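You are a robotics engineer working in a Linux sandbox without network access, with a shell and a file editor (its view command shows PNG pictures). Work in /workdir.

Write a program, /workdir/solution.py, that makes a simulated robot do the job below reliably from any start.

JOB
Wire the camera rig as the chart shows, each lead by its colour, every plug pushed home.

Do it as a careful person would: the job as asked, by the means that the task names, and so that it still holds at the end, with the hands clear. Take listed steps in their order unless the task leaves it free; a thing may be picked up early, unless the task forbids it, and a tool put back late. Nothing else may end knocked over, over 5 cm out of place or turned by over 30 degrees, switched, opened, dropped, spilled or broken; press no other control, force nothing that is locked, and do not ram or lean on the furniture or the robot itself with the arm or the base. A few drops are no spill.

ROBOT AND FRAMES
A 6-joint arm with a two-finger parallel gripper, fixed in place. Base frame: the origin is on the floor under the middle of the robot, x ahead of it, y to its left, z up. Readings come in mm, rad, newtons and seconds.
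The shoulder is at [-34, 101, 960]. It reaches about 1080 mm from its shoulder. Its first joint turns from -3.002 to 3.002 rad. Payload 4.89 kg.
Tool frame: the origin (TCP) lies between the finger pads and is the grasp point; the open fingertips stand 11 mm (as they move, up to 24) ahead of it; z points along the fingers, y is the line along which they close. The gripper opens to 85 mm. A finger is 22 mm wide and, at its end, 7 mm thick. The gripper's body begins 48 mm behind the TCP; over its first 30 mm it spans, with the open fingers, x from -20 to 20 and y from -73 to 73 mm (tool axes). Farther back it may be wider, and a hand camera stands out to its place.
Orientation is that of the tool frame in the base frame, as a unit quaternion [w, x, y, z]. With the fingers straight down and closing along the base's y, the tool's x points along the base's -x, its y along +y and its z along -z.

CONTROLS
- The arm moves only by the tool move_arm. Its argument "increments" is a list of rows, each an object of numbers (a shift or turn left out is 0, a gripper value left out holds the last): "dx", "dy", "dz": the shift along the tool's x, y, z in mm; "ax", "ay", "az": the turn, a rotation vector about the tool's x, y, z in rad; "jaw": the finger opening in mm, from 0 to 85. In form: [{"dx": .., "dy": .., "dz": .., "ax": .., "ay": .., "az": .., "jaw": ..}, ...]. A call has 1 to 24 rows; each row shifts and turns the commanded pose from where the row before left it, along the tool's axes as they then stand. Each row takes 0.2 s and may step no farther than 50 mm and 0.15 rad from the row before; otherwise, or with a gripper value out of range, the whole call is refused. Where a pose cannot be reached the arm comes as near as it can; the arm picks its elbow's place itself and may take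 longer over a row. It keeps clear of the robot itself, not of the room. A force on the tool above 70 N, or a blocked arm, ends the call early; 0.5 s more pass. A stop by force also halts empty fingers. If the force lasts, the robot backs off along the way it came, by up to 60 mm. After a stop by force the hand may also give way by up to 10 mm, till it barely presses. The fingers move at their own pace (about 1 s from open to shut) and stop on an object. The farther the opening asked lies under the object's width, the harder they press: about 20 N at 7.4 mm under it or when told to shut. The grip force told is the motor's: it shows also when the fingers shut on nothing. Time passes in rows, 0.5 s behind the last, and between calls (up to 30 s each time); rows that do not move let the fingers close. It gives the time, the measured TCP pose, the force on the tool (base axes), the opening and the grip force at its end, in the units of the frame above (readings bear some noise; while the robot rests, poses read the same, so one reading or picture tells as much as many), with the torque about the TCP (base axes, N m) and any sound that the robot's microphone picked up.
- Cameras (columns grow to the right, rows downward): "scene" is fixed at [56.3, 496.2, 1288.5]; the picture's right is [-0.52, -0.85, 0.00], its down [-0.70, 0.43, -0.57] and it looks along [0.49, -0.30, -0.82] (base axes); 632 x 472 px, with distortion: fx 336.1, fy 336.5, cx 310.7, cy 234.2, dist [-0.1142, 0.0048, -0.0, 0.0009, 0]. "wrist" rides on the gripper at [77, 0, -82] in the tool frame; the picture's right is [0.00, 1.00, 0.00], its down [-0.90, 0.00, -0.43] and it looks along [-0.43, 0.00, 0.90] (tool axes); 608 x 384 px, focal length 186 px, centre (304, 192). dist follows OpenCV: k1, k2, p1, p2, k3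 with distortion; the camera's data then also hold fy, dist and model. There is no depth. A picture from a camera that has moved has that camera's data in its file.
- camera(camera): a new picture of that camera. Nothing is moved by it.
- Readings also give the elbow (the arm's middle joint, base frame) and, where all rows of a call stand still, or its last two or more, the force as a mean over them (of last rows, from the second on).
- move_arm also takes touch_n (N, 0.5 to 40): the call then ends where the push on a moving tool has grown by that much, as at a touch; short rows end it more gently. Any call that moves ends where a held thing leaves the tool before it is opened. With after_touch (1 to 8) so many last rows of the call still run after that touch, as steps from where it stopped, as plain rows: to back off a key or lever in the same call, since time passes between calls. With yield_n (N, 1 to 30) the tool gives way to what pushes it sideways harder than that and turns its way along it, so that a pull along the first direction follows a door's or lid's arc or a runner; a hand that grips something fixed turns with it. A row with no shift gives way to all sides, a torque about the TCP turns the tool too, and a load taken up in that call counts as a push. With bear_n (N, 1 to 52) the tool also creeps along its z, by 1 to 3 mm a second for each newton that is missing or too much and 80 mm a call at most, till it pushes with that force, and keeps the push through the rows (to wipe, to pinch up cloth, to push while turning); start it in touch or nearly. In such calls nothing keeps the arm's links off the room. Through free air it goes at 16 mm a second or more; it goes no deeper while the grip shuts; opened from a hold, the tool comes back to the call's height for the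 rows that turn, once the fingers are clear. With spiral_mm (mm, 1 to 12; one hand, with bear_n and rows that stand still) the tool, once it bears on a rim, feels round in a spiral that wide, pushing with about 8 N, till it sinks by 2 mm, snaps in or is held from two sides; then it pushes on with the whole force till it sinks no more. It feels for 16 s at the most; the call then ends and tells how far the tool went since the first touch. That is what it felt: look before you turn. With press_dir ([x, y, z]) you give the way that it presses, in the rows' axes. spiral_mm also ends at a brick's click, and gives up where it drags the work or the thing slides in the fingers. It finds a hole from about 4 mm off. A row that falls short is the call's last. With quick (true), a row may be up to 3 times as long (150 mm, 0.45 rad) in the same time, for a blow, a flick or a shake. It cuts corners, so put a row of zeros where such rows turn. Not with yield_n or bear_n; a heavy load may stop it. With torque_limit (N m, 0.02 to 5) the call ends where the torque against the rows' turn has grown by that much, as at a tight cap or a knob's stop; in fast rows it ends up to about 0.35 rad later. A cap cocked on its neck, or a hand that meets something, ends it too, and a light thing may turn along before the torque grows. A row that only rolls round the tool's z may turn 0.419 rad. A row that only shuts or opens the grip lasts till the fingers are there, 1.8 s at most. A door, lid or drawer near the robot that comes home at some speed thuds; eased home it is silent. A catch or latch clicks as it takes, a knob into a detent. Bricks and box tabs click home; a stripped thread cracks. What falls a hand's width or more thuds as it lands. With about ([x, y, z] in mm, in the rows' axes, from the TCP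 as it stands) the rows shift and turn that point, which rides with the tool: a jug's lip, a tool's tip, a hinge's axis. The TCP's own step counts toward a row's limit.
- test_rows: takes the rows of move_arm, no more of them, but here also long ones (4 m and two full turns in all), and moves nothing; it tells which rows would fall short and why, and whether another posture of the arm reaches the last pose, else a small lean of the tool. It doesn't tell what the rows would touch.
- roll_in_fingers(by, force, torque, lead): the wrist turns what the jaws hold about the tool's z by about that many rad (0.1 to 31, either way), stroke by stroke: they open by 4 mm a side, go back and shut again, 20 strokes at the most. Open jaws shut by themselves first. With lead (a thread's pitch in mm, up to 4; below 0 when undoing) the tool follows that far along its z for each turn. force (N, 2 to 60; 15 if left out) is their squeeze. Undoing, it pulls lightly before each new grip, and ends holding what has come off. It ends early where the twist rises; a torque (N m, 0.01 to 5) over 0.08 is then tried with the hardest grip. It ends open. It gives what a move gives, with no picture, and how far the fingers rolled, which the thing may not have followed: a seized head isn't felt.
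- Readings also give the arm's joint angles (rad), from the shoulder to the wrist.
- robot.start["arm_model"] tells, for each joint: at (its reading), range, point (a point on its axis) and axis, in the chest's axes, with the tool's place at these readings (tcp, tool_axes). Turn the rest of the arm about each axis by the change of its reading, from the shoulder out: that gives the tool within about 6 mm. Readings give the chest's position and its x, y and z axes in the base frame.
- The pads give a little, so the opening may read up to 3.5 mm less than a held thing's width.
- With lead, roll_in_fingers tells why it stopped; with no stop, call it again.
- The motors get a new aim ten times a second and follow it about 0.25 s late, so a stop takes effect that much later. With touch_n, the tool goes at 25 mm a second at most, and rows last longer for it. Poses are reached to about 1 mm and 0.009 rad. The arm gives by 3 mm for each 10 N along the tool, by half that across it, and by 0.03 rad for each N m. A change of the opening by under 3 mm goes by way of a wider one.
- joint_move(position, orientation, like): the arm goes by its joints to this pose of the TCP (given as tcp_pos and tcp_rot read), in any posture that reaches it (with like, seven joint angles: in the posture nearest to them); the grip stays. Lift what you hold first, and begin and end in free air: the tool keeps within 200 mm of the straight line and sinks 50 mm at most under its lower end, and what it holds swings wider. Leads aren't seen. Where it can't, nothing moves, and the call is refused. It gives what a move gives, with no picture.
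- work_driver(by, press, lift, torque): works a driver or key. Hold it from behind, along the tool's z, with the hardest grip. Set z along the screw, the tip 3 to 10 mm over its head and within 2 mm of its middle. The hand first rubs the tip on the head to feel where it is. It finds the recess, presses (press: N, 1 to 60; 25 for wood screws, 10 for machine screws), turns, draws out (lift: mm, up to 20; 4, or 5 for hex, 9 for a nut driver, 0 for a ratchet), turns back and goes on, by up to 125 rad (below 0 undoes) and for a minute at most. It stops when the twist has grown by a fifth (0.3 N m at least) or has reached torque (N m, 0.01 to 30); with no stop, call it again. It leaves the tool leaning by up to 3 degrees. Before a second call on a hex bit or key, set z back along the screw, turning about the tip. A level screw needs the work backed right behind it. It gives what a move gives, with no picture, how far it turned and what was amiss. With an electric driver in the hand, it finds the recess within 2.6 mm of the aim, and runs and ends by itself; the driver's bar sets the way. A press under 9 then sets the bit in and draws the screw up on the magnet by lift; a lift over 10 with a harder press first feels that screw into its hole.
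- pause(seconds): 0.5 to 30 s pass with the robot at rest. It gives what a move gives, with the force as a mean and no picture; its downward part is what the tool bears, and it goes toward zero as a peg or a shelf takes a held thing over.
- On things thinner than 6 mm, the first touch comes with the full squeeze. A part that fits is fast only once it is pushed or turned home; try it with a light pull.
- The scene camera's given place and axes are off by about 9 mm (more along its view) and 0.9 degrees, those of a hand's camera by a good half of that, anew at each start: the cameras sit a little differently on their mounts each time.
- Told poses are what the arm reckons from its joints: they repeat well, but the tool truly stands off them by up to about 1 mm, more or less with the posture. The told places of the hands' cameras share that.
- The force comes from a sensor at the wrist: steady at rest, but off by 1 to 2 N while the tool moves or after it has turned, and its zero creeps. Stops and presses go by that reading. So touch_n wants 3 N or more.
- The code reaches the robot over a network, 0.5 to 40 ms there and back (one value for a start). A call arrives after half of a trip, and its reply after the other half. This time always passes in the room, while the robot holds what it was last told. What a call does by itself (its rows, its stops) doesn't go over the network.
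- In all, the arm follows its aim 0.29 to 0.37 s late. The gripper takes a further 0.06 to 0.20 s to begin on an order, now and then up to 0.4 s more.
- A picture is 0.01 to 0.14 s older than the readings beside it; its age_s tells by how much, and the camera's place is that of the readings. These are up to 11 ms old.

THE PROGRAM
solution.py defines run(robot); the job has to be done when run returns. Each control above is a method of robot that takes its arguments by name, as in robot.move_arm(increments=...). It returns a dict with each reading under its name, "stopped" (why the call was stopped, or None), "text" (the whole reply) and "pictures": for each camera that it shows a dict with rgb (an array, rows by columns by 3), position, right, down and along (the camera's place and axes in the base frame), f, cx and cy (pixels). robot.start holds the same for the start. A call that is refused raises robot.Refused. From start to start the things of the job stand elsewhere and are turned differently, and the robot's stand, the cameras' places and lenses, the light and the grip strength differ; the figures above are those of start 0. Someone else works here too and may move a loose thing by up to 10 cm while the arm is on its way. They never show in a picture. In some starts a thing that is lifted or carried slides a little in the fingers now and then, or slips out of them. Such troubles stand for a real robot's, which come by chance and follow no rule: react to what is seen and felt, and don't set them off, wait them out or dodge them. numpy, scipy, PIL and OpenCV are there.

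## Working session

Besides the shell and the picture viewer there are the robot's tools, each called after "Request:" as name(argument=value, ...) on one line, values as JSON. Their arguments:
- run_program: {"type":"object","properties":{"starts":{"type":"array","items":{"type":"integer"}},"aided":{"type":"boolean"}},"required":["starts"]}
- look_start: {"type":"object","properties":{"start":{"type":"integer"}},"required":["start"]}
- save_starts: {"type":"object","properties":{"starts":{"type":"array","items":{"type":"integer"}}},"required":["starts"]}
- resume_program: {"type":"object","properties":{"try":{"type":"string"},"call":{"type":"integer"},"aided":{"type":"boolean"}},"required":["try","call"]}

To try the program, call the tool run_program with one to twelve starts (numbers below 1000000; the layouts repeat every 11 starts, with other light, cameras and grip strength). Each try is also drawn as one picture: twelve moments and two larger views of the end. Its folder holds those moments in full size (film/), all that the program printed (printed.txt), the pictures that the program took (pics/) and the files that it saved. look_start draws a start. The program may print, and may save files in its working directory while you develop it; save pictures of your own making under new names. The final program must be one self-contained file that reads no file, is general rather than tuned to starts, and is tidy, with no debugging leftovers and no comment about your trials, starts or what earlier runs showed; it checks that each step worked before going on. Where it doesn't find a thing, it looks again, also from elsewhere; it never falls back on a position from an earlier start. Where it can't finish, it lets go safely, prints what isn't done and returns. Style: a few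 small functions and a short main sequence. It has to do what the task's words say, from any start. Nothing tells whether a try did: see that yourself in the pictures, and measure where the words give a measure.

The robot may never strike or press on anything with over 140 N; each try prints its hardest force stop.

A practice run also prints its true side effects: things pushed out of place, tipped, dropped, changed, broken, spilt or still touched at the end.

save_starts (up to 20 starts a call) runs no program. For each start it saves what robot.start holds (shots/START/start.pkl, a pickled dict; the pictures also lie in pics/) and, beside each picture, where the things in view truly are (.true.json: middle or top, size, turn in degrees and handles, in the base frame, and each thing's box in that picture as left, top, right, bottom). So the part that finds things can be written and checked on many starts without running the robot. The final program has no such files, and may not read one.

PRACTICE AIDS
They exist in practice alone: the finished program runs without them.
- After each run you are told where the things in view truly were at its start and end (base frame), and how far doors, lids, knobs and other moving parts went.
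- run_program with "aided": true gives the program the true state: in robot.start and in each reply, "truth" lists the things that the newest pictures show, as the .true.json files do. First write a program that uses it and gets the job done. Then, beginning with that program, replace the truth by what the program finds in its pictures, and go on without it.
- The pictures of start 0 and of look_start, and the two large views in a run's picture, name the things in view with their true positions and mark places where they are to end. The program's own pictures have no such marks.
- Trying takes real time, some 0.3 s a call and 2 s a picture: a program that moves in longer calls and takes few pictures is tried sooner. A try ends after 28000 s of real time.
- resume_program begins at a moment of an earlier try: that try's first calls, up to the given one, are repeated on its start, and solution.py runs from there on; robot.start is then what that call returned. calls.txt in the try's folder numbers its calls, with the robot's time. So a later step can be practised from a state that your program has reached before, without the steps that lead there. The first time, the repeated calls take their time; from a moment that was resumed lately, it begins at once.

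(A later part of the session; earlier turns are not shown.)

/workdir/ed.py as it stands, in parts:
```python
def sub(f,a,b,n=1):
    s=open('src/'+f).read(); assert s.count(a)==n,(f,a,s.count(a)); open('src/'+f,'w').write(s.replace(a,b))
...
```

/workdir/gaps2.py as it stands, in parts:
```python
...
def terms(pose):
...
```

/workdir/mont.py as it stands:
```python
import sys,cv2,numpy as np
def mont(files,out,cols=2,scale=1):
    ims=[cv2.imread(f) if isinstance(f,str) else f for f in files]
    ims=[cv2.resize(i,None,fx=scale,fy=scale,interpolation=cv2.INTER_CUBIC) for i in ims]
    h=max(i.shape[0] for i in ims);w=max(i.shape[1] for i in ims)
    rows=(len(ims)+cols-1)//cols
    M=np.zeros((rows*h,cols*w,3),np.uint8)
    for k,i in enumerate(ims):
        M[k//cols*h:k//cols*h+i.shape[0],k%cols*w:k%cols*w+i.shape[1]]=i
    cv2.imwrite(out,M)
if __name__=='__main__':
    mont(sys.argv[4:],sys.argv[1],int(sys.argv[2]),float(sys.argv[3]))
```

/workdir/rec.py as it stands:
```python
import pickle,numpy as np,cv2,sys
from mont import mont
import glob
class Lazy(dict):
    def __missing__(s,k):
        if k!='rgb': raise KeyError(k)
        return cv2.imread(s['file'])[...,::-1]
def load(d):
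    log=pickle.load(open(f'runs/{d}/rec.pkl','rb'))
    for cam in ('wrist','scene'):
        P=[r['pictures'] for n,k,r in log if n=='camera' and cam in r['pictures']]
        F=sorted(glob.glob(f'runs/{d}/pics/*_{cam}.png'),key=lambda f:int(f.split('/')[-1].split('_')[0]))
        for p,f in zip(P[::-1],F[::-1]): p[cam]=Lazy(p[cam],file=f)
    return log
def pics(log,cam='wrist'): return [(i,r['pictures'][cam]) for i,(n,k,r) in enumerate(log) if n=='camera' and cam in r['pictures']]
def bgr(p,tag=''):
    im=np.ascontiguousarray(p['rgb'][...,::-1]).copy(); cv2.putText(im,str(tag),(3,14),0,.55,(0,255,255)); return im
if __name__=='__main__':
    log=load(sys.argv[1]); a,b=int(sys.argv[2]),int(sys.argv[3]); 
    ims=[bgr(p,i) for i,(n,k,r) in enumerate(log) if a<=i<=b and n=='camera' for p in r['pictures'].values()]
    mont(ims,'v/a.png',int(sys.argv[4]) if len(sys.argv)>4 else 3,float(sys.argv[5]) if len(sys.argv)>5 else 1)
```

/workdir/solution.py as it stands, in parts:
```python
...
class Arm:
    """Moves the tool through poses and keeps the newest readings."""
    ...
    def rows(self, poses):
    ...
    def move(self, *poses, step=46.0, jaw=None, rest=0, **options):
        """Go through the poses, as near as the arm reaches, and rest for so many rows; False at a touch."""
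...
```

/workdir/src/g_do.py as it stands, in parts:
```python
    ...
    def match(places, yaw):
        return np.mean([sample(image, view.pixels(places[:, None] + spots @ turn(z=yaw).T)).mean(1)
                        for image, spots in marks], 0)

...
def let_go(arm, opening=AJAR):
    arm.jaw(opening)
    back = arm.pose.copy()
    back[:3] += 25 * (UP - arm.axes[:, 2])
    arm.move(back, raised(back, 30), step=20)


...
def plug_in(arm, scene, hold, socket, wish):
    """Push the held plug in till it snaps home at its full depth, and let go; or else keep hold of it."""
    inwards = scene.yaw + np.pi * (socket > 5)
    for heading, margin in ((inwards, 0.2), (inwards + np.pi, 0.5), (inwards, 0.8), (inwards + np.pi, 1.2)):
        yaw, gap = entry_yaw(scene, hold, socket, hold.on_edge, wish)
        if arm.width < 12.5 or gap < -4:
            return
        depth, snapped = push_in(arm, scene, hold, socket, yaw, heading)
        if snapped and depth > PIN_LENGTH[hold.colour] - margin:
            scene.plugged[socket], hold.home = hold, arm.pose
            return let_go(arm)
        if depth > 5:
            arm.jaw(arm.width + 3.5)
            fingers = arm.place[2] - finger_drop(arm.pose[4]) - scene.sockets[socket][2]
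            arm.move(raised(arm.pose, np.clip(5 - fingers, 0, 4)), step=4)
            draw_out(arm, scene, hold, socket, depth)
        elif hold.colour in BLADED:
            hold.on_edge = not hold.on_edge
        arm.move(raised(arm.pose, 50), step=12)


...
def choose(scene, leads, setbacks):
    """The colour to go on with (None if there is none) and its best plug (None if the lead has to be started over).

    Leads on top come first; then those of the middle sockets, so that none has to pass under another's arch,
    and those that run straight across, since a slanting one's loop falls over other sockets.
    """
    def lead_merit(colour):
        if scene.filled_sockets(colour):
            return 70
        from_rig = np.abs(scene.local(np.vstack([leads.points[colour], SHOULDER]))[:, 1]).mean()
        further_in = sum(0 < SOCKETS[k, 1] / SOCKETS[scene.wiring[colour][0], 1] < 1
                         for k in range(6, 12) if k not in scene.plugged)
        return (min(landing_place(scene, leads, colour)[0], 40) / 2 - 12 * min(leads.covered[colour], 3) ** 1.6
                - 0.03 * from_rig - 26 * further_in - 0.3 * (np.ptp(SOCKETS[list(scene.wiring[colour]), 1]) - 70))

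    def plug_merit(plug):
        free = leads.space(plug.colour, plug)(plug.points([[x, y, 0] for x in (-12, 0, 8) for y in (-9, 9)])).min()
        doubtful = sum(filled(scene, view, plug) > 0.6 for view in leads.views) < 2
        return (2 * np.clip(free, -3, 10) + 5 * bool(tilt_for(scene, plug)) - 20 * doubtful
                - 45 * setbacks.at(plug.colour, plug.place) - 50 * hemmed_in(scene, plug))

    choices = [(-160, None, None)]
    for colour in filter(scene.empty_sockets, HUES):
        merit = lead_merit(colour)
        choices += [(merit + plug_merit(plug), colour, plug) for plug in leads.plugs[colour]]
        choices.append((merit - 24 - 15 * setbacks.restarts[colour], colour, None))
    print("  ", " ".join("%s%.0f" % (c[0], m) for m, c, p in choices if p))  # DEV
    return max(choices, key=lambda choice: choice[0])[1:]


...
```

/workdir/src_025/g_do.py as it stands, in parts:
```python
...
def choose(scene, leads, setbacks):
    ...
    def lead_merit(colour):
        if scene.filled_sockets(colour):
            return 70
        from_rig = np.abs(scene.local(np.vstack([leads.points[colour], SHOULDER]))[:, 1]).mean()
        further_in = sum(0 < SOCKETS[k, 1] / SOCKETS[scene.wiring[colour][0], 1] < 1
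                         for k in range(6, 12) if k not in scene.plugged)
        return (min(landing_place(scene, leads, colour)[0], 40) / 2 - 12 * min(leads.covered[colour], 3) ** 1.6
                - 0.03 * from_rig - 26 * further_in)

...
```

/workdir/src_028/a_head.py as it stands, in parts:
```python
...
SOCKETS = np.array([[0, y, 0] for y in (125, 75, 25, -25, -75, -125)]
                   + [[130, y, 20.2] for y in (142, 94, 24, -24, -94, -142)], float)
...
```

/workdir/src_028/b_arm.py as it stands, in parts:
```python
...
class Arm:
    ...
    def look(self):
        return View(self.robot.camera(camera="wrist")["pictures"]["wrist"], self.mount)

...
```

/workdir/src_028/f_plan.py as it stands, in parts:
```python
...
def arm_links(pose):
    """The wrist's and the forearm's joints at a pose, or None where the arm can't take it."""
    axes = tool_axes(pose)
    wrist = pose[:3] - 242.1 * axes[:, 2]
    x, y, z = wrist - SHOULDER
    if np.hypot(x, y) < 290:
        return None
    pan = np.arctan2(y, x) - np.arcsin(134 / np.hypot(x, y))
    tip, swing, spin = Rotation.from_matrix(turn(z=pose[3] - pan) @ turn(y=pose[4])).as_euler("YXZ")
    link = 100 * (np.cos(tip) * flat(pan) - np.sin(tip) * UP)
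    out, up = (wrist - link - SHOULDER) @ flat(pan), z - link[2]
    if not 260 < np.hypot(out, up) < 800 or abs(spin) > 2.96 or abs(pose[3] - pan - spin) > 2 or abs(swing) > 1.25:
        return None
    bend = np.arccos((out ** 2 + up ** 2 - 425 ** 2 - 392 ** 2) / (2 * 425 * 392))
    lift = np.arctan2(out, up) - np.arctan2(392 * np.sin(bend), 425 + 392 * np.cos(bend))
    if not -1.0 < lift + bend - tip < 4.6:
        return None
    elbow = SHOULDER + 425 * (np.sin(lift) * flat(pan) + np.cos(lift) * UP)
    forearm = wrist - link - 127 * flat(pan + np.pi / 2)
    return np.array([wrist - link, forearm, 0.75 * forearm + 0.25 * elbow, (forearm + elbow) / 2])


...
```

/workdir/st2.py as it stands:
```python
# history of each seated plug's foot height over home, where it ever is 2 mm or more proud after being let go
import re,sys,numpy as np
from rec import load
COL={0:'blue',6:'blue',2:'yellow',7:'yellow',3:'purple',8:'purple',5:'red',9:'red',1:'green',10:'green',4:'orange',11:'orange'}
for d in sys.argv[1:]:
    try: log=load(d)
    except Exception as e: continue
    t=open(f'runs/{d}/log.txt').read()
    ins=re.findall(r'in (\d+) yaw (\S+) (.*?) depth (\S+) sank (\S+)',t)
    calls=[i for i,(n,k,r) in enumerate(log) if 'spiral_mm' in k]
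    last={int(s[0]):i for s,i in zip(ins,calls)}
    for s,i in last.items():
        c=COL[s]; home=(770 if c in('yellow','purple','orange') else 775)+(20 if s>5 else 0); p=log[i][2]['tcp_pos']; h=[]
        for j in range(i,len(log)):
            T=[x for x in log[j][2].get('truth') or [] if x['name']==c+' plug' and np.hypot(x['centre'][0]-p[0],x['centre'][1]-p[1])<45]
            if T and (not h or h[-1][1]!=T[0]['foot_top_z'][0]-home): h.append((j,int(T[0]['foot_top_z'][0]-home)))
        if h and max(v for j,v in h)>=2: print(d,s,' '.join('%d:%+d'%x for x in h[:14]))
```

```bash
cd /workdir; grep -H SHORT runs/02[458]*/log.txt | sed 's/out of reach, approached as far as the arm can: //; s/ (1 is at the shoulder)//' | cut -c1-170 | awk 'NR%3==0'; cat > x_reach.py <<'E'

def run(robot):
    arm = Arm(robot)
    arm.move([560, 190, 1000, 0, 0], [540, 190, 900, 0, -0.5], rest=1)
    print(arm.reply["joint angles"])
    for y in (190, 140, 60, -20):
      for lean in (-0.52, -0.65, -0.77):
        for z in (805, 900):
            aim = arm.aim
            poses = [np.array([560., y, z, 0, lean])] + [np.array([x, y, z, 0, lean]) for x in np.arange(540., 400, -10)]
            r = robot.test_rows(increments=arm.rows(poses)); arm.aim = aim
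            print(y, lean, z, r["text"][:330].replace("\n", " | "))
E
cp solution.py solution_bak.py; cat src/[a-z]_*.py x_reach.py src/dev.py > solution.py
```

```text
runs/024_start43/log.txt:   [207] SHORT ['row 1 (row 1: joint 3 at its end; short by 18.0 mm and 0.052 rad)']
runs/024_start43/log.txt:   [210] SHORT ['row 1 (row 1: joint 3 at its end; short by 5.0 mm and 0.035 rad)']
runs/024_start43/log.txt:   [213] SHORT ['row 1 (row 1: joint 3 at its end; short by 5.0 mm and 0.052 rad)']
runs/024_start43/log.txt:   [300] SHORT ['row 11 (row 11: joint 3 at its end; short by 23.0 mm and 0.0 rad)']
runs/024_start43/log.txt:   [303] SHORT ['row 1 (row 1: joint 3 at its end; short by 5.0 mm and 0.052 rad)']
runs/024_start43/log.txt:   [306] SHORT ['row 1 (row 1: joint 3 at its end; short by 6.0 mm and 0.052 rad)']
runs/024_start47/log.txt:   [64] SHORT ['row 2 (row 2: joint 3 at its end; short by 10.0 mm and 0.0 rad)']
runs/024_start47/log.txt:   [170] SHORT ['row 6 (row 6: joint 3 at its end; short by 5.0 mm and 0.0 rad)']
runs/025_start51/log.txt:   [132] SHORT ['row 3 (row 3: joint 3 at its end; short by 4.0 mm and 0.07 rad)']
runs/025_start51/log.txt:   [135] SHORT ['row 1 (row 1: joint 3 at its end; short by 3.0 mm and 0.035 rad)']
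runs/025_start55/log.txt:   [436] SHORT ['row 8 (row 8: joint 3 at its end; short by 24.0 mm and 0.0 rad)']
runs/025_start55/log.txt:   [439] SHORT ['row 1 (row 1: joint 3 at its end; short by 8.0 mm and 0.035 rad)']
runs/025_start55/log.txt:   [442] SHORT ['row 2 (row 2: joint 3 at its end; short by 5.0 mm and 0.052 rad)']
runs/025_start58/log.txt:   [1912] SHORT ['row 1 (row 1: joint 3 at its end; short by 13.0 mm and 0.0 rad)']
runs/025_start58/log.txt:   [1915] SHORT ['row 1 (row 1: joint 3 at its end; short by 12.0 mm and 0.017 rad)']
runs/025_start58/log.txt:   [1918] SHORT ['row 1 (row 1: joint 3 at its end; short by 19.0 mm and 0.017 rad)']
runs/028_start58/log.txt:   [469] SHORT ['row 1 (row 1: joint 3 at its end; short by 34.0 mm and 0.0 rad)']
runs/028_start58/log.txt:   [472] SHORT ['row 1 (row 1: joint 3 at its end; short by 35.0 mm and 0.017 rad)']
runs/028_start69/log.txt:   [55] SHORT ['row 11 (row 11: joint 3 at its end; short by 1.0 mm and 0.087 rad)']
runs/028_start69/log.txt:   [493] SHORT ['row 2 (row 2: joint 3 at its end; short by 12.0 mm and 0.0 rad)']
```

Request:
run_program(starts=[72], aided=true)

```text
start 72: the program ran to its end; ended at 4 s after 25 calls; force stops 0; side effects: none; picture: runs/029_start72/film.png
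truly, at the start (base frame, mm): blue lead middle [727.0, -156.0, 743.0]; blue plug middle [625.0, -223.0, 747.0], turned 43.0 degrees; blue plug middle [609.0, -186.0, 747.0], turned -154.0 degrees; green lead middle [593.0, 408.0, 743.0]; green plug middle [485.0, 353.0, 747.0], turned 120.0 degrees; green plug middle [473.0, 391.0, 747.0], turned -180.0 degrees; yellow lead middle [688.0, -281.0, 743.0]; yellow plug middle [585.0, -349.0, 747.0], turned 4.0 degrees; yellow plug middle [568.0, -313.0, 747.0], turned -7.0 degrees; purple lead middle [734.0, 501.0, 743.0]; purple plug middle [613.0, 473.0, 747.0], turned -45.0 degrees; purple plug middle [611.0, 513.0, 747.0], turned 4.0 degrees; orange lead middle [586.0, 502.0, 743.0]; orange plug middle [480.0, 438.0, 747.0], turned -161.0 degrees; orange plug middle [465.0, 475.0, 747.0], turned -60.0 degrees; red lead middle [589.0, -162.0, 744.0]
truly, at the end (base frame, mm): blue lead middle [727.0, -156.0, 743.0]; blue plug middle [625.0, -223.0, 747.0], turned 43.0 degrees; blue plug middle [609.0, -186.0, 747.0], turned -154.0 degrees; green lead middle [593.0, 408.0, 743.0]; green plug middle [485.0, 353.0, 747.0], turned 120.0 degrees; green plug middle [473.0, 391.0, 747.0], turned -180.0 degrees; yellow lead middle [688.0, -281.0, 743.0]; yellow plug middle [585.0, -349.0, 747.0], turned 4.0 degrees; yellow plug middle [568.0, -313.0, 747.0], turned -7.0 degrees; purple lead middle [734.0, 501.0, 743.0]; purple plug middle [613.0, 473.0, 747.0], turned -45.0 degrees; purple plug middle [611.0, 513.0, 747.0], turned 4.0 degrees; orange lead middle [586.0, 502.0, 743.0]; orange plug middle [480.0, 438.0, 747.0], turned -161.0 degrees; orange plug middle [465.0, 475.0, 747.0], turned -60.0 degrees;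 red lead middle [589.0, -162.0, 744.0]
```

```bash
cd /workdir; cat runs/029_start72/log.txt | cut -c1-330; python3 - <<'E'
from rec import load
l=load('029_start72'); print(l[0][2]['arm_model'] if 'arm_model' in l[0][2] else l[0][2].keys())
E
```

```text
[0.15, 0.159, 0.0, 2.344, 2.997, 1.646, 0.134]
190 -0.52 805 every row is in reach
190 -0.52 900 every row is in reach
190 -0.65 805 every row is in reach
190 -0.65 900 every row is in reach
190 -0.77 805 every row is in reach
190 -0.77 900 every row is in reach
   [8] SHORT ["would fall short: row 15 (row 15: the arm would meet the robot's body; short by 5.0 mm and 0.0 rad; no clear posture reaches the last pose from here; "]
140 -0.52 805 would fall short: row 15 (row 15: the arm would meet the robot's body; short by 5.0 mm and 0.0 rad; no clear posture reaches the last pose from here; it does with the tool turned by [-0.227, 0.0, -0.122] rad about the base axes)
140 -0.52 900 every row is in reach
   [10] SHORT ["would fall short: row 14, 15 (row 14: the arm would meet the robot's body; short by 8.0 mm and 0.0 rad; no clear posture reaches the last pose from he"]
140 -0.65 805 would fall short: row 14, 15 (row 14: the arm would meet the robot's body; short by 8.0 mm and 0.0 rad; no clear posture reaches the last pose from here; it does with the tool turned by [-0.209, 0.0, -0.157] rad about the base axes)
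   [11] SHORT ["would fall short: row 15 (row 15: the arm would meet the robot's body; short by 6.0 mm and 0.0 rad; no clear posture reaches the last pose from here; "]
140 -0.65 900 would fall short: row 15 (row 15: the arm would meet the robot's body; short by 6.0 mm and 0.0 rad; no clear posture reaches the last pose from here; it does with the tool turned by [-0.209, 0.0, -0.157] rad about the base axes)
   [12] SHORT ["would fall short: row 13, 14, 15 (row 13: the arm would meet the robot's body; short by 6.0 mm and 0.0 rad; no clear posture reaches the last pose fro"]
140 -0.77 805 would fall short: row 13, 14, 15 (row 13: the arm would meet the robot's body; short by 6.0 mm and 0.0 rad; no clear posture reaches the last pose from here; it does with the tool turned by [-0.192, 0.0, -0.175] rad about the base axes)
   [13] SHORT ["would fall short: row 13, 14, 15 (row 13: the arm would meet the robot's body; short by 11.0 mm and 0.0 rad; no clear posture reaches the last pose fr"]
140 -0.77 900 would fall short: row 13, 14, 15 (row 13: the arm would meet the robot's body; short by 11.0 mm and 0.0 rad; no clear posture reaches the last pose from here; it does with the tool turned by [-0.192, 0.0, -0.175] rad about the base axes)
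   [14] SHORT ["would fall short: row 12, 13, 14, 15 (row 12: the arm would meet the robot's body; short by 8.0 mm and 0.0 rad; another posture of the arm reaches the"]
60 -0.52 805 would fall short: row 12, 13, 14, 15 (row 12: the arm would meet the robot's body; short by 8.0 mm and 0.0 rad; another posture of the arm reaches the last pose)
60 -0.52 900 every row is in reach
   [16] SHORT ["would fall short: row 11, 12, 13, 14, 15 (row 11: the arm would meet the robot's body; short by 13.0 mm and 0.0 rad; another posture of the arm reache"]
60 -0.65 805 would fall short: row 11, 12, 13, 14, 15 (row 11: the arm would meet the robot's body; short by 13.0 mm and 0.0 rad; another posture of the arm reaches the last pose)
   [17] SHORT ["would fall short: row 12, 13, 14, 15 (row 12: the arm would meet the robot's body; short by 12.0 mm and 0.0 rad; another posture of the arm reaches th"]
60 -0.65 900 would fall short: row 12, 13, 14, 15 (row 12: the arm would meet the robot's body; short by 12.0 mm and 0.0 rad; another posture of the arm reaches the last pose)
   [18] SHORT ["would fall short: row 9, 10, 11, 12, 13, 14, 15 (row 9: the arm would meet the robot's body; short by 4.0 mm and 0.0 rad; no clear posture reaches the"]
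60 -0.77 805 would fall short: row 9, 10, 11, 12, 13, 14, 15 (row 9: the arm would meet the robot's body; short by 4.0 mm and 0.0 rad; no clear posture reaches the last pose from here; it does with the tool turned by [0.0, 0.262, 0.0] rad about the base axes)
   [19] SHORT ["would fall short: row 9, 10, 11, 12, 13, 14, 15 (row 9: the arm would meet the robot's body; short by 8.0 mm and 0.0 rad; another posture of the arm r"]
60 -0.77 900 would fall short: row 9, 10, 11, 12, 13, 14, 15 (row 9: the arm would meet the robot's body; short by 8.0 mm and 0.0 rad; another posture of the arm reaches the last pose)
   [20] SHORT ["would fall short: row 11, 12, 13, 14, 15 (row 11: the arm would meet the robot's body; short by 6.0 mm and 0.0 rad; another posture of the arm reaches"]
-20 -0.52 805 would fall short: row 11, 12, 13, 14, 15 (row 11: the arm would meet the robot's body; short by 6.0 mm and 0.0 rad; another posture of the arm reaches the last pose)
   [21] SHORT ["would fall short: row 15 (row 15: the arm would meet the robot's body; short by 8.0 mm and 0.0 rad; no clear posture reaches the last pose from here; "]
-20 -0.52 900 would fall short: row 15 (row 15: the arm would meet the robot's body; short by 8.0 mm and 0.0 rad; no clear posture reaches the last pose from here; it does with the tool turned by [-0.157, 0.192, -0.087] rad about the base axes)
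   [22] SHORT ["would fall short: row 9, 10, 11, 12, 13, 14, 15 (row 9: the arm would meet the robot's body; short by 4.0 mm and 0.0 rad; another posture of the arm r"]
-20 -0.65 805 would fall short: row 9, 10, 11, 12, 13, 14, 15 (row 9: the arm would meet the robot's body; short by 4.0 mm and 0.0 rad; another posture of the arm reaches the last pose)
   [23] SHORT ["would fall short: row 11, 12, 13, 14, 15 (row 11: the arm would meet the robot's body; short by 8.0 mm and 0.0 rad; another posture of the arm reaches"]
-20 -0.65 900 would fall short: row 11, 12, 13, 14, 15 (row 11: the arm would meet the robot's body; short by 8.0 mm and 0.0 rad; another posture of the arm reaches the last pose)
   [24] SHORT ["would fall short: row 8, 9, 10, 11, 12, 13, 14, 15 (row 8: the arm would meet the robot's body; short by 6.0 mm and 0.0 rad; no clear posture reaches "]
-20 -0.77 805 would fall short: row 8, 9, 10, 11, 12, 13, 14, 15 (row 8: the arm would meet the robot's body; short by 6.0 mm and 0.0 rad; no clear posture reaches the last pose from here; it does with the tool turned by [-0.14, 0.192, -0.122] rad about the base axes)
   [25] SHORT ["would fall short: row 8, 9, 10, 11, 12, 13, 14, 15 (row 8: the arm would meet the robot's body; short by 8.0 mm and 0.0 rad; another posture of the ar"]
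-20 -0.77 900 would fall short: row 8, 9, 10, 11, 12, 13, 14, 15 (row 8: the arm would meet the robot's body; short by 8.0 mm and 0.0 rad; another posture of the arm reaches the last pose)
{'at': [0.39724, -0.26389, 0.0, 1.98566, 1.72124, 1.57184, 0.39427], 'range': [[-2.96706, 2.96706], [-1.65806, 1.95477], [0.0, 0.0], [0.03491, 2.86234], [-1.15192, 4.76475], [-2.96706, 2.96706], [-3.05433, 3.05433]], 'point': [[60.0, 0.0, 0.0], [6.6, 127.3, 0.0], [6.6, 127.3, 0.0], [-44.9, -36.4, 410.3], [312.5, 113.5, 351.3], [263.3, 230.6, 351.3], [355.5, 269.2, 251.2]], 'axis': [[0.0, 0.0, 1.0], [-0.3868, 0.9222, 0.0], [0.0, 0.0, 0.0], [-0.3868, 0.9222, 0.0], [0.3868, -0.9222, 0.0], [-0.9222, -0.3868, 0.0007], [-0.0003, -0.0013, -1.0]], 'slides': [False, False, False, False, False, False, False], 'tcp': [355.5, 269.0, 109.2], 'tool_axes': [[-1.0, -0.0028, 0.0003], [-0.0028, 1.0, -0.0013], [-0.0003, -0.0013, -1.0]]}
```

```bash
cd /workdir; cat > gaps3.py <<'E'
from gaps2 import *
import re
for l in open('runs/029_start72/log.txt'):
    m=re.match(r'(-?\d+) (\S+) (\d+) (.*)',l)
    if not m: continue
    k=re.search(r'short: row (\d+)',m[4]); row=int(k[1])-1 if k else 15
    x=540-10*(row-2)
    print(m[1],m[2],m[3],'last good x',x,'' if k else '(all)',terms(np.array([x,float(m[1]),float(m[3]),0,float(m[2])])))
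E
python3 gaps3.py 2>&1 | grep -v Warn
```

```text
190 -0.52 805 last good x 410 (all) [298.1  179.08  -0.2   -0.11   2.71   0.36   3.58]
190 -0.52 900 last good x 410 (all) [298.1  205.68  -0.2   -0.11   2.64  -0.11   3.04]
190 -0.65 805 last good x 410 (all) [278.4  164.94  -0.2   -0.15   2.74   0.53   3.91]
190 -0.65 900 last good x 410 (all) [278.4  179.24  -0.2   -0.15   2.71  -0.02   3.32]
190 -0.77 805 last good x 410 (all) [262.74 160.7   -0.2   -0.19   2.75   0.71   4.21]
190 -0.77 900 last good x 410 (all) [262.74 159.55  -0.2   -0.19   2.76   0.11   3.62]
140 -0.52 805 last good x 420  [277.59 156.42  -0.02  -0.01   2.76   0.36   3.65]
140 -0.52 900 last good x 410 (all) [269.01 177.59  -0.02  -0.01   2.71  -0.2    3.03]
140 -0.65 805 last good x 430  [263.71 149.26  -0.02  -0.02   2.78   0.55   3.98]
140 -0.65 900 last good x 420  [255.3  155.48  -0.02  -0.02   2.77  -0.09   3.33]
140 -0.77 805 last good x 440  [253.61 152.24  -0.02  -0.02   2.78   0.74   4.28]
140 -0.77 900 last good x 440  [253.61 150.17  -0.02  -0.02   2.78   0.1    3.65]
60 -0.52 805 last good x 450  [276.3  154.13   0.25   0.14   2.77   0.35   3.63]
60 -0.52 900 last good x 410 (all) [237.41 148.97   0.3    0.17   2.78  -0.36   2.92]
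60 -0.65 805 last good x 460  [260.49 143.93   0.25   0.18   2.8    0.55   3.97]
60 -0.65 900 last good x 450  [250.77 150.45   0.26   0.19   2.78  -0.12   3.29]
60 -0.77 805 last good x 480  [258.52 155.54   0.23   0.21   2.77   0.72   4.23]
60 -0.77 900 last good x 480  [258.52 154.6    0.23   0.21   2.77   0.1    3.61]
-20 -0.52 805 last good x 460  [280.42 156.69   0.51   0.27   2.76   0.32   3.54]
-20 -0.52 900 last good x 420  [240.54 153.97   0.61   0.32   2.77  -0.39   2.8 ]
-20 -0.65 805 last good x 480  [274.21 155.61   0.48   0.34   2.77   0.5    3.83]
-20 -0.65 900 last good x 460  [254.27 153.61   0.53   0.37   2.77  -0.15   3.17]
-20 -0.77 805 last good x 490  [262.23 153.32   0.47   0.41   2.77   0.68   4.13]
-20 -0.77 900 last good x 490  [262.23 155.87   0.47   0.41   2.77   0.06   3.5 ]
```

```bash
cd /workdir; python3 st2.py $(ls runs | grep -E '^02[3458]_' | grep -v '025_start58') | cut -c1-200; python3 lg.py 028_start71 028_start49 | cut -c1-250
```

```text
025_start51 1 200:+0 382:+1 387:+2 470:+1 518:+2
025_start52 5 100:-1 102:+0 182:-1 184:+0 197:-1 198:+1 199:+3
028_start49 11 397:+0 398:+1 421:+2
028_start69 4 460:+0 771:+4
028_start71 11 411:+1 412:+2 492:+3 496:+2 497:+3 539:+4
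== 028_start71
36 n0 pu(522,451,747,166,1,-1) L1.05 |[47] HEARD thud t1.6/1.5 in8y2.0OK14.5
74 n1 pu(589,440,748,127,10,-2) >545,442,127,L0.92 t2.2/2.1 in3y-0.4OK14.6
117 n2 bl(697,-147,747,166,1,-2) L0.92 t1.8/1.9 in6y-1.6OK10.4
158 n3 bl(625,552,748,114,7,-5) c0.09/0.08 >605,586,131,L1.05 |slide 8 a(7,1) t2.4/2.6 in0y-1.6OK9.9
203 n4 ye(547,-258,747,-155,1,-0) L1.05 t0.7/0.8 in7y1.2OK14.5
242 n5 ye(790,464,747,75,-2,-4) >737,466,109,L0.8 a(3,1) sq? t2.0/2.2 in2y-0.4OK14.2
285 n6 re(590,-115,747,-156,1,-0) L0.92 t1.3/1.4 in9y0.4OK10.1
324 n7 re(665,-138,747,-118,1,3) L0.8 sq? t1.0/0.8 in5y0.8OK10.2
360 n8 or(592,511,747,-149,1,2) >545,514,-166,L0.8 T a(-7,1) t0.4/0.6 in11y-2.0FAIL d13.4 s5.6 t-2.4/-2.3 in11y-2.0OK14.6
425 n9 or(657,-260,747,-95,1,4) L0.8 sq? t0.0/0.0 in4y-1.6OK14.6
462 n10 gr(636,400,747,168,1,-5) >569,418,168,L0.92 T sq? t2.2/2.2 T in10y1.6OK10.1
513 n11 gr(675,-124,746,-113,2,6) >713,-158,-113,L0.92 t0.2/0.3 in1y0.0OK10.1
558 n12 |All six leads are connected.
== 028_start49
38 n0 pu(521,452,747,166,0,-0) L1.05 |[49] HEARD thud t0.8/0.9 in8y2.0OK14.2
76 n1 pu(578,444,751,132,12,-6) >532,431,132,L0.92 a(0,-0) T a(3,2) sq? t1.5/1.7 in3y-0.4OK14.3
119 n2 bl(697,-146,747,165,0,-1) L0.92 t1.4/1.4 in6y-1.6OK9.9
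160 n3 bl(614,546,750,122,12,2) c0.10/0.09 >592,587,122,L1.05 a(3,1) T t2.7/2.9 in0y-1.6OK9.7
204 n4 ye(563,-294,747,-155,-0,0) L1.05 sq? t0.1/0.2 in7y1.2OK14.5
243 n5 ye(744,490,747,91,1,-5) >724,491,108,L0.8 T a(3,1) sq? t1.6/1.6 in2y-0.4OK15.1
286 n6 re(590,-114,747,-156,0,1) L0.92 t1.1/1.3 in9y0.4OK9.8
325 n7 re(671,-141,747,-115,0,2) L0.8 sq? t0.9/0.8 in5y0.8OK10.4
361 n8 or(591,512,747,-149,0,2) >544,515,-166,L0.8 a(-11,-0) t0.5/0.3 in11y-2.0OK14.5
411 n9 or(658,-266,747,-107,0,3) L0.92 t-0.0/0.4 in4y-0.4OK14.4
447 n10 gr(639,450,747,123,1,-0) >652,467,123,L0.92 T a(3,2) t1.8/1.8 in10y0.0OK10.1
494 n11 gr(635,-176,747,-132,0,1) L0.92 sq? t4.6/0.1 in1y-1.6OK9.1
531 n12 |All six leads are connected.
```

```bash
cd /workdir; python3 - <<'E'
from ed import *
sub('src/f_plan.py','if not 260 < np.hypot(out, up) < 800','if not 210 < np.hypot(out, up) < 800')
sub('src/g_do.py','''    Leads on top come first; then those of the middle sockets, so that none has to pass under another's arch,
    and those that run straight across, since a slanting one's loop falls over other sockets.
''','''    Leads on top come first; then those of the middle sockets, so that none has to pass under another's arch.
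''')
sub('src/g_do.py',''' - 26 * further_in - 0.3 * (np.ptp(SOCKETS[list(scene.wiring[colour]), 1]) - 70))''',''' - 26 * further_in)''')
sub('src/g_do.py','''            return let_go(arm)
        if depth > 5:''','''            let_go(arm)
            arm.look()  # DEV
            return
        if depth > 5:''')
E
sh mk.sh; rm -rf src_030; cp -r src src_030; diff -r src src_025 | head -150
```

```text
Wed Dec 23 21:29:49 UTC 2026
diff -r src/a_head.py src_025/a_head.py
25d24
< WHITE_SPOTS = np.array([[x, y, 0] for x in (-7, 7) for y in (-7, 7)])
diff -r src/b_arm.py src_025/b_arm.py
45c45
<         self.mount, self.aim, self.pops = np.zeros(6), np.eye(3), 0
---
>         self.mount, self.aim = np.zeros(6), np.eye(3)
53,54c53
<         self.short, self.heard = "out of reach" in reply.get("text", ""), str(reply.get("heard"))
<         self.pops += self.heard.count("pop")
---
>         self.short = "out of reach" in reply.get("text", "")
diff -r src/d_scene.py src_025/d_scene.py
10c10
<         whites = self.room((SOCKETS[:, None] + WHITE_SPOTS).reshape(-1, 3))
---
>         whites = self.room((SOCKETS[:, None] + [[7, 7, 0], [-7, 7, 0], [7, -7, 0], [-7, -7, 0]]).reshape(-1, 3))
diff -r src/f_plan.py src_025/f_plan.py
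191,192c191
<     slack = 160 if scene.filled_sockets(plug.colour) else np.inf
<     spots = spots[(space(spots) > 10) & (np.linalg.norm(spots - plug.place, axis=1) < slack)]
---
>     spots = spots[space(spots) > 10]
diff -r src/g_do.py src_025/g_do.py
28,50d27
< def follow_rig(scene, view):
<     """Put the rig where its white squares and the plugs in it show now, if that is clearly not where it stood."""
<     white = np.clip((view.rgb * scene.gain).min(2) / 50 - 1.4, 0, 1)
<     marks = [(colour_maps(scene, view)[hold.colour], SOCKETS[[k]] + 13 * UP) for k, hold in scene.plugged.items()]
<     marks += [(white, SOCKETS[k] + WHITE_SPOTS) for k in range(12) if k not in scene.plugged]
<     marks += [(1 - white, (SOCKETS[[k]] + SOCKETS[k + 1]) / 2) for k in (0, 1, 2, 3, 4, 6, 8, 10)]
<     marks = [(cv2.GaussianBlur(image, (0, 0), 1.5), spots) for image, spots in marks]
< 
<     def match(places, yaw):
<         return np.mean([sample(image, view.pixels(places[:, None] + spots @ turn(z=yaw).T)).mean(1)
<                         for image, spots in marks], 0)
< 
<     place, yaw = scene.origin, scene.yaw
<     for step, count in ((6.0, 18), (1.0, 5)):
<         steps = step * np.arange(-count, count + 1)
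<         places, yaws = place + [[x, y, 0] for x in steps for y in steps], yaw + steps / 200
<         scores = np.array([match(places, yaw) for yaw in yaws])
<         place, yaw = places[scores.max(0).argmax()], yaws[scores.max(1).argmax()]
<     if scores.max() > max(match(scene.origin[None], scene.yaw)[0] + 0.15, 0.7):
<         print("   rig moved", place, yaw)  # DEV
<         scene.place_rig(np.array([*place, yaw]))
< 
< 
56,62c33,42
<     follow_rig(scene, views[2])
<     shown = {socket: max(filled(scene, view, standing(scene, hold.colour, socket)) for view in views)
<              for socket, hold in scene.plugged.items()}
<     for rank, socket in enumerate(sorted(shown, key=shown.get)):
<         bare = all(filled(scene, views[2], standing(scene, colour, socket)) < 0.1 for colour in HUES)
<         if shown[socket] < 0.5 and (bare or rank < arm.pops):
<             print("   not standing", scene.plugged[socket].colour, socket)  # DEV
---
>     rig = guess_rig(views[2]) if len(scene.plugged) < 5 else None
>     if rig is not None and np.linalg.norm(rig[:2] - scene.origin[:2]) + 150 * abs(rig[3] - scene.yaw) > 15:
>         print("   rig moved", rig)  # DEV
>         rig = find_rig(arm)[0]
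>         if rig is not None:
>             scene.place_rig(rig)
>     for socket, hold in list(scene.plugged.items()):
>         hidden = sum(filled(scene, views[2], standing(scene, colour, socket)) for colour in HUES) > 0.4
>         if not hidden and max(filled(scene, view, standing(scene, hold.colour, socket)) for view in views) < 0.5:
>             print("   not standing", hold.colour, socket)  # DEV
64d43
<     arm.pops = 0
265,275c244,245
< def comb_way(scene, pose, heading):
<     """Poses that take the pin from before a socket across it, round what lies behind it and back to the hole."""
<     def point(radius, angle):
<         poses = [moved(pose, distance, heading + angle) for distance in np.linspace(radius, 14, 8)]
<         return next((free for free in poses if clearance(scene, free, 14) > 0), poses[-1])
< 
<     return np.array([point(22, np.pi), pose, point(19, 1.35), point(50, 0.16), point(50, -0.16), point(19, -1.35), pose])
< 
< 
< def feel_top(arm, poses):
<     """How far above these poses the pin meets the top; the lowest counts, since a cable may lie there."""
---
> def feel_top(arm, scene, pose):
>     """The pose at the height where the pin meets the top, felt at two places beside the hole."""
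277,279c247,250
<     for pose in poses:
<         arm.move(raised(pose, 11), step=15)
<         arm.move(raised(pose, -6), step=3, touch_n=5)
---
>     for heading in (scene.yaw, scene.yaw + np.pi / 2):
>         beside = moved(pose, 14, heading)
>         arm.move(raised(beside, 11), step=15)
>         arm.move(raised(beside, -6), step=3, touch_n=5)
282c253
<     return min(*heights, 8)
---
>     return raised(pose, min(*heights, 8))
285,293c256,263
< def push_in(arm, scene, hold, socket, yaw, heading):
<     """Comb cables off a socket along a heading and push the held plug in; how deep it went, and whether it snapped."""
<     way = comb_way(scene, hold.upright(scene.sockets[socket], yaw), heading)
<     arm.move(raised(way[0], 70), raised(way[0], 32), step=20, rest=1)
<     way[:, :3] += socket_shift(scene, arm.look(), socket)
<     way[:, 2] += feel_top(arm, [moved(way[-1], 14, heading + 2.2), way[0]])
<     pose = way[-1]
<     arm.move(raised(arm.pose, 2), step=8)
<     if not any(arm.move(*raised(poses, 1.3), step=8, touch_n=7) for poses in (way[1:], [pose])):
---
> def sweep(arm, scene, pose, radius):
>     """Push cables away from a socket with the pin: outwards from the hole, once round it and back."""
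>     pose, ring = raised(pose, 1.3), []
>     for heading in scene.yaw + np.arange(15) * np.pi / 6:
>         free = (r for r in range(radius, 14, -4) if clearance(scene, moved(pose, r, heading), 14) > 1)
>         ring.append(moved(pose, next(free, 14), heading))
>     arm.move(raised(arm.pose, 8), raised(pose, 8), raised(pose, 3), step=8)
>     if not arm.move(pose, *ring, pose, step=8, touch_n=12):
295a266,273
> 
> 
> def push_in(arm, scene, hold, socket, yaw, radius):
>     """Clear a socket and push the held plug into it; how deep the pin went, and whether it snapped."""
>     way = SOCKETS[socket] + [[20 * (socket < 6), 0, 70], [0, 0, 32]]
>     arm.move(*(hold.upright(tip, yaw) for tip in scene.room(way)), step=20, rest=1)
>     pose = feel_top(arm, scene, hold.upright(scene.sockets[socket] + socket_shift(scene, arm.look(), socket), yaw))
>     sweep(arm, scene, pose, radius)
300c278
<     return pose[2] - arm.place[2], "snap" in arm.heard
---
>     return pose[2] - arm.place[2], "snap" in str(arm.reply.get("heard"))
310d287
<     before = arm.pops
312d288
<     arm.pops = max(before, arm.pops - 1)
317,318c293
<     inwards = scene.yaw + np.pi * (socket > 5)
<     for heading, margin in ((inwards, 0.2), (inwards + np.pi, 0.5), (inwards, 0.8), (inwards + np.pi, 1.2)):
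---
>     for radius, margin in ((22, 0.2), (42, -0.4), (22, -0.6), (42, -0.8)):
322,323c297,298
<         depth, snapped = push_in(arm, scene, hold, socket, yaw, heading)
<         if snapped and depth > PIN_LENGTH[hold.colour] - margin:
---
>         depth, snapped = push_in(arm, scene, hold, socket, yaw, radius)
>         if snapped and depth > PIN_LENGTH[hold.colour] + margin:
447,448c422
<     Leads on top come first; then those of the middle sockets, so that none has to pass under another's arch,
<     and those that run straight across, since a slanting one's loop falls over other sockets.
---
>     Leads on top come first, and those of the middle sockets, so that none has to pass under another's arch.Traceback (most recent call last):
  File "<stdin>", line 2, in <module>
  File "/workdir/ed.py", line 2, in sub
    s=open('src/'+f).read(); assert s.count(a)==n,(f,a,s.count(a)); open('src/'+f,'w').write(s.replace(a,b))
      ~~~~^^^^^^^^^^
FileNotFoundError: [Errno 2] No such file or directory: 'src/src/f_plan.py'
```

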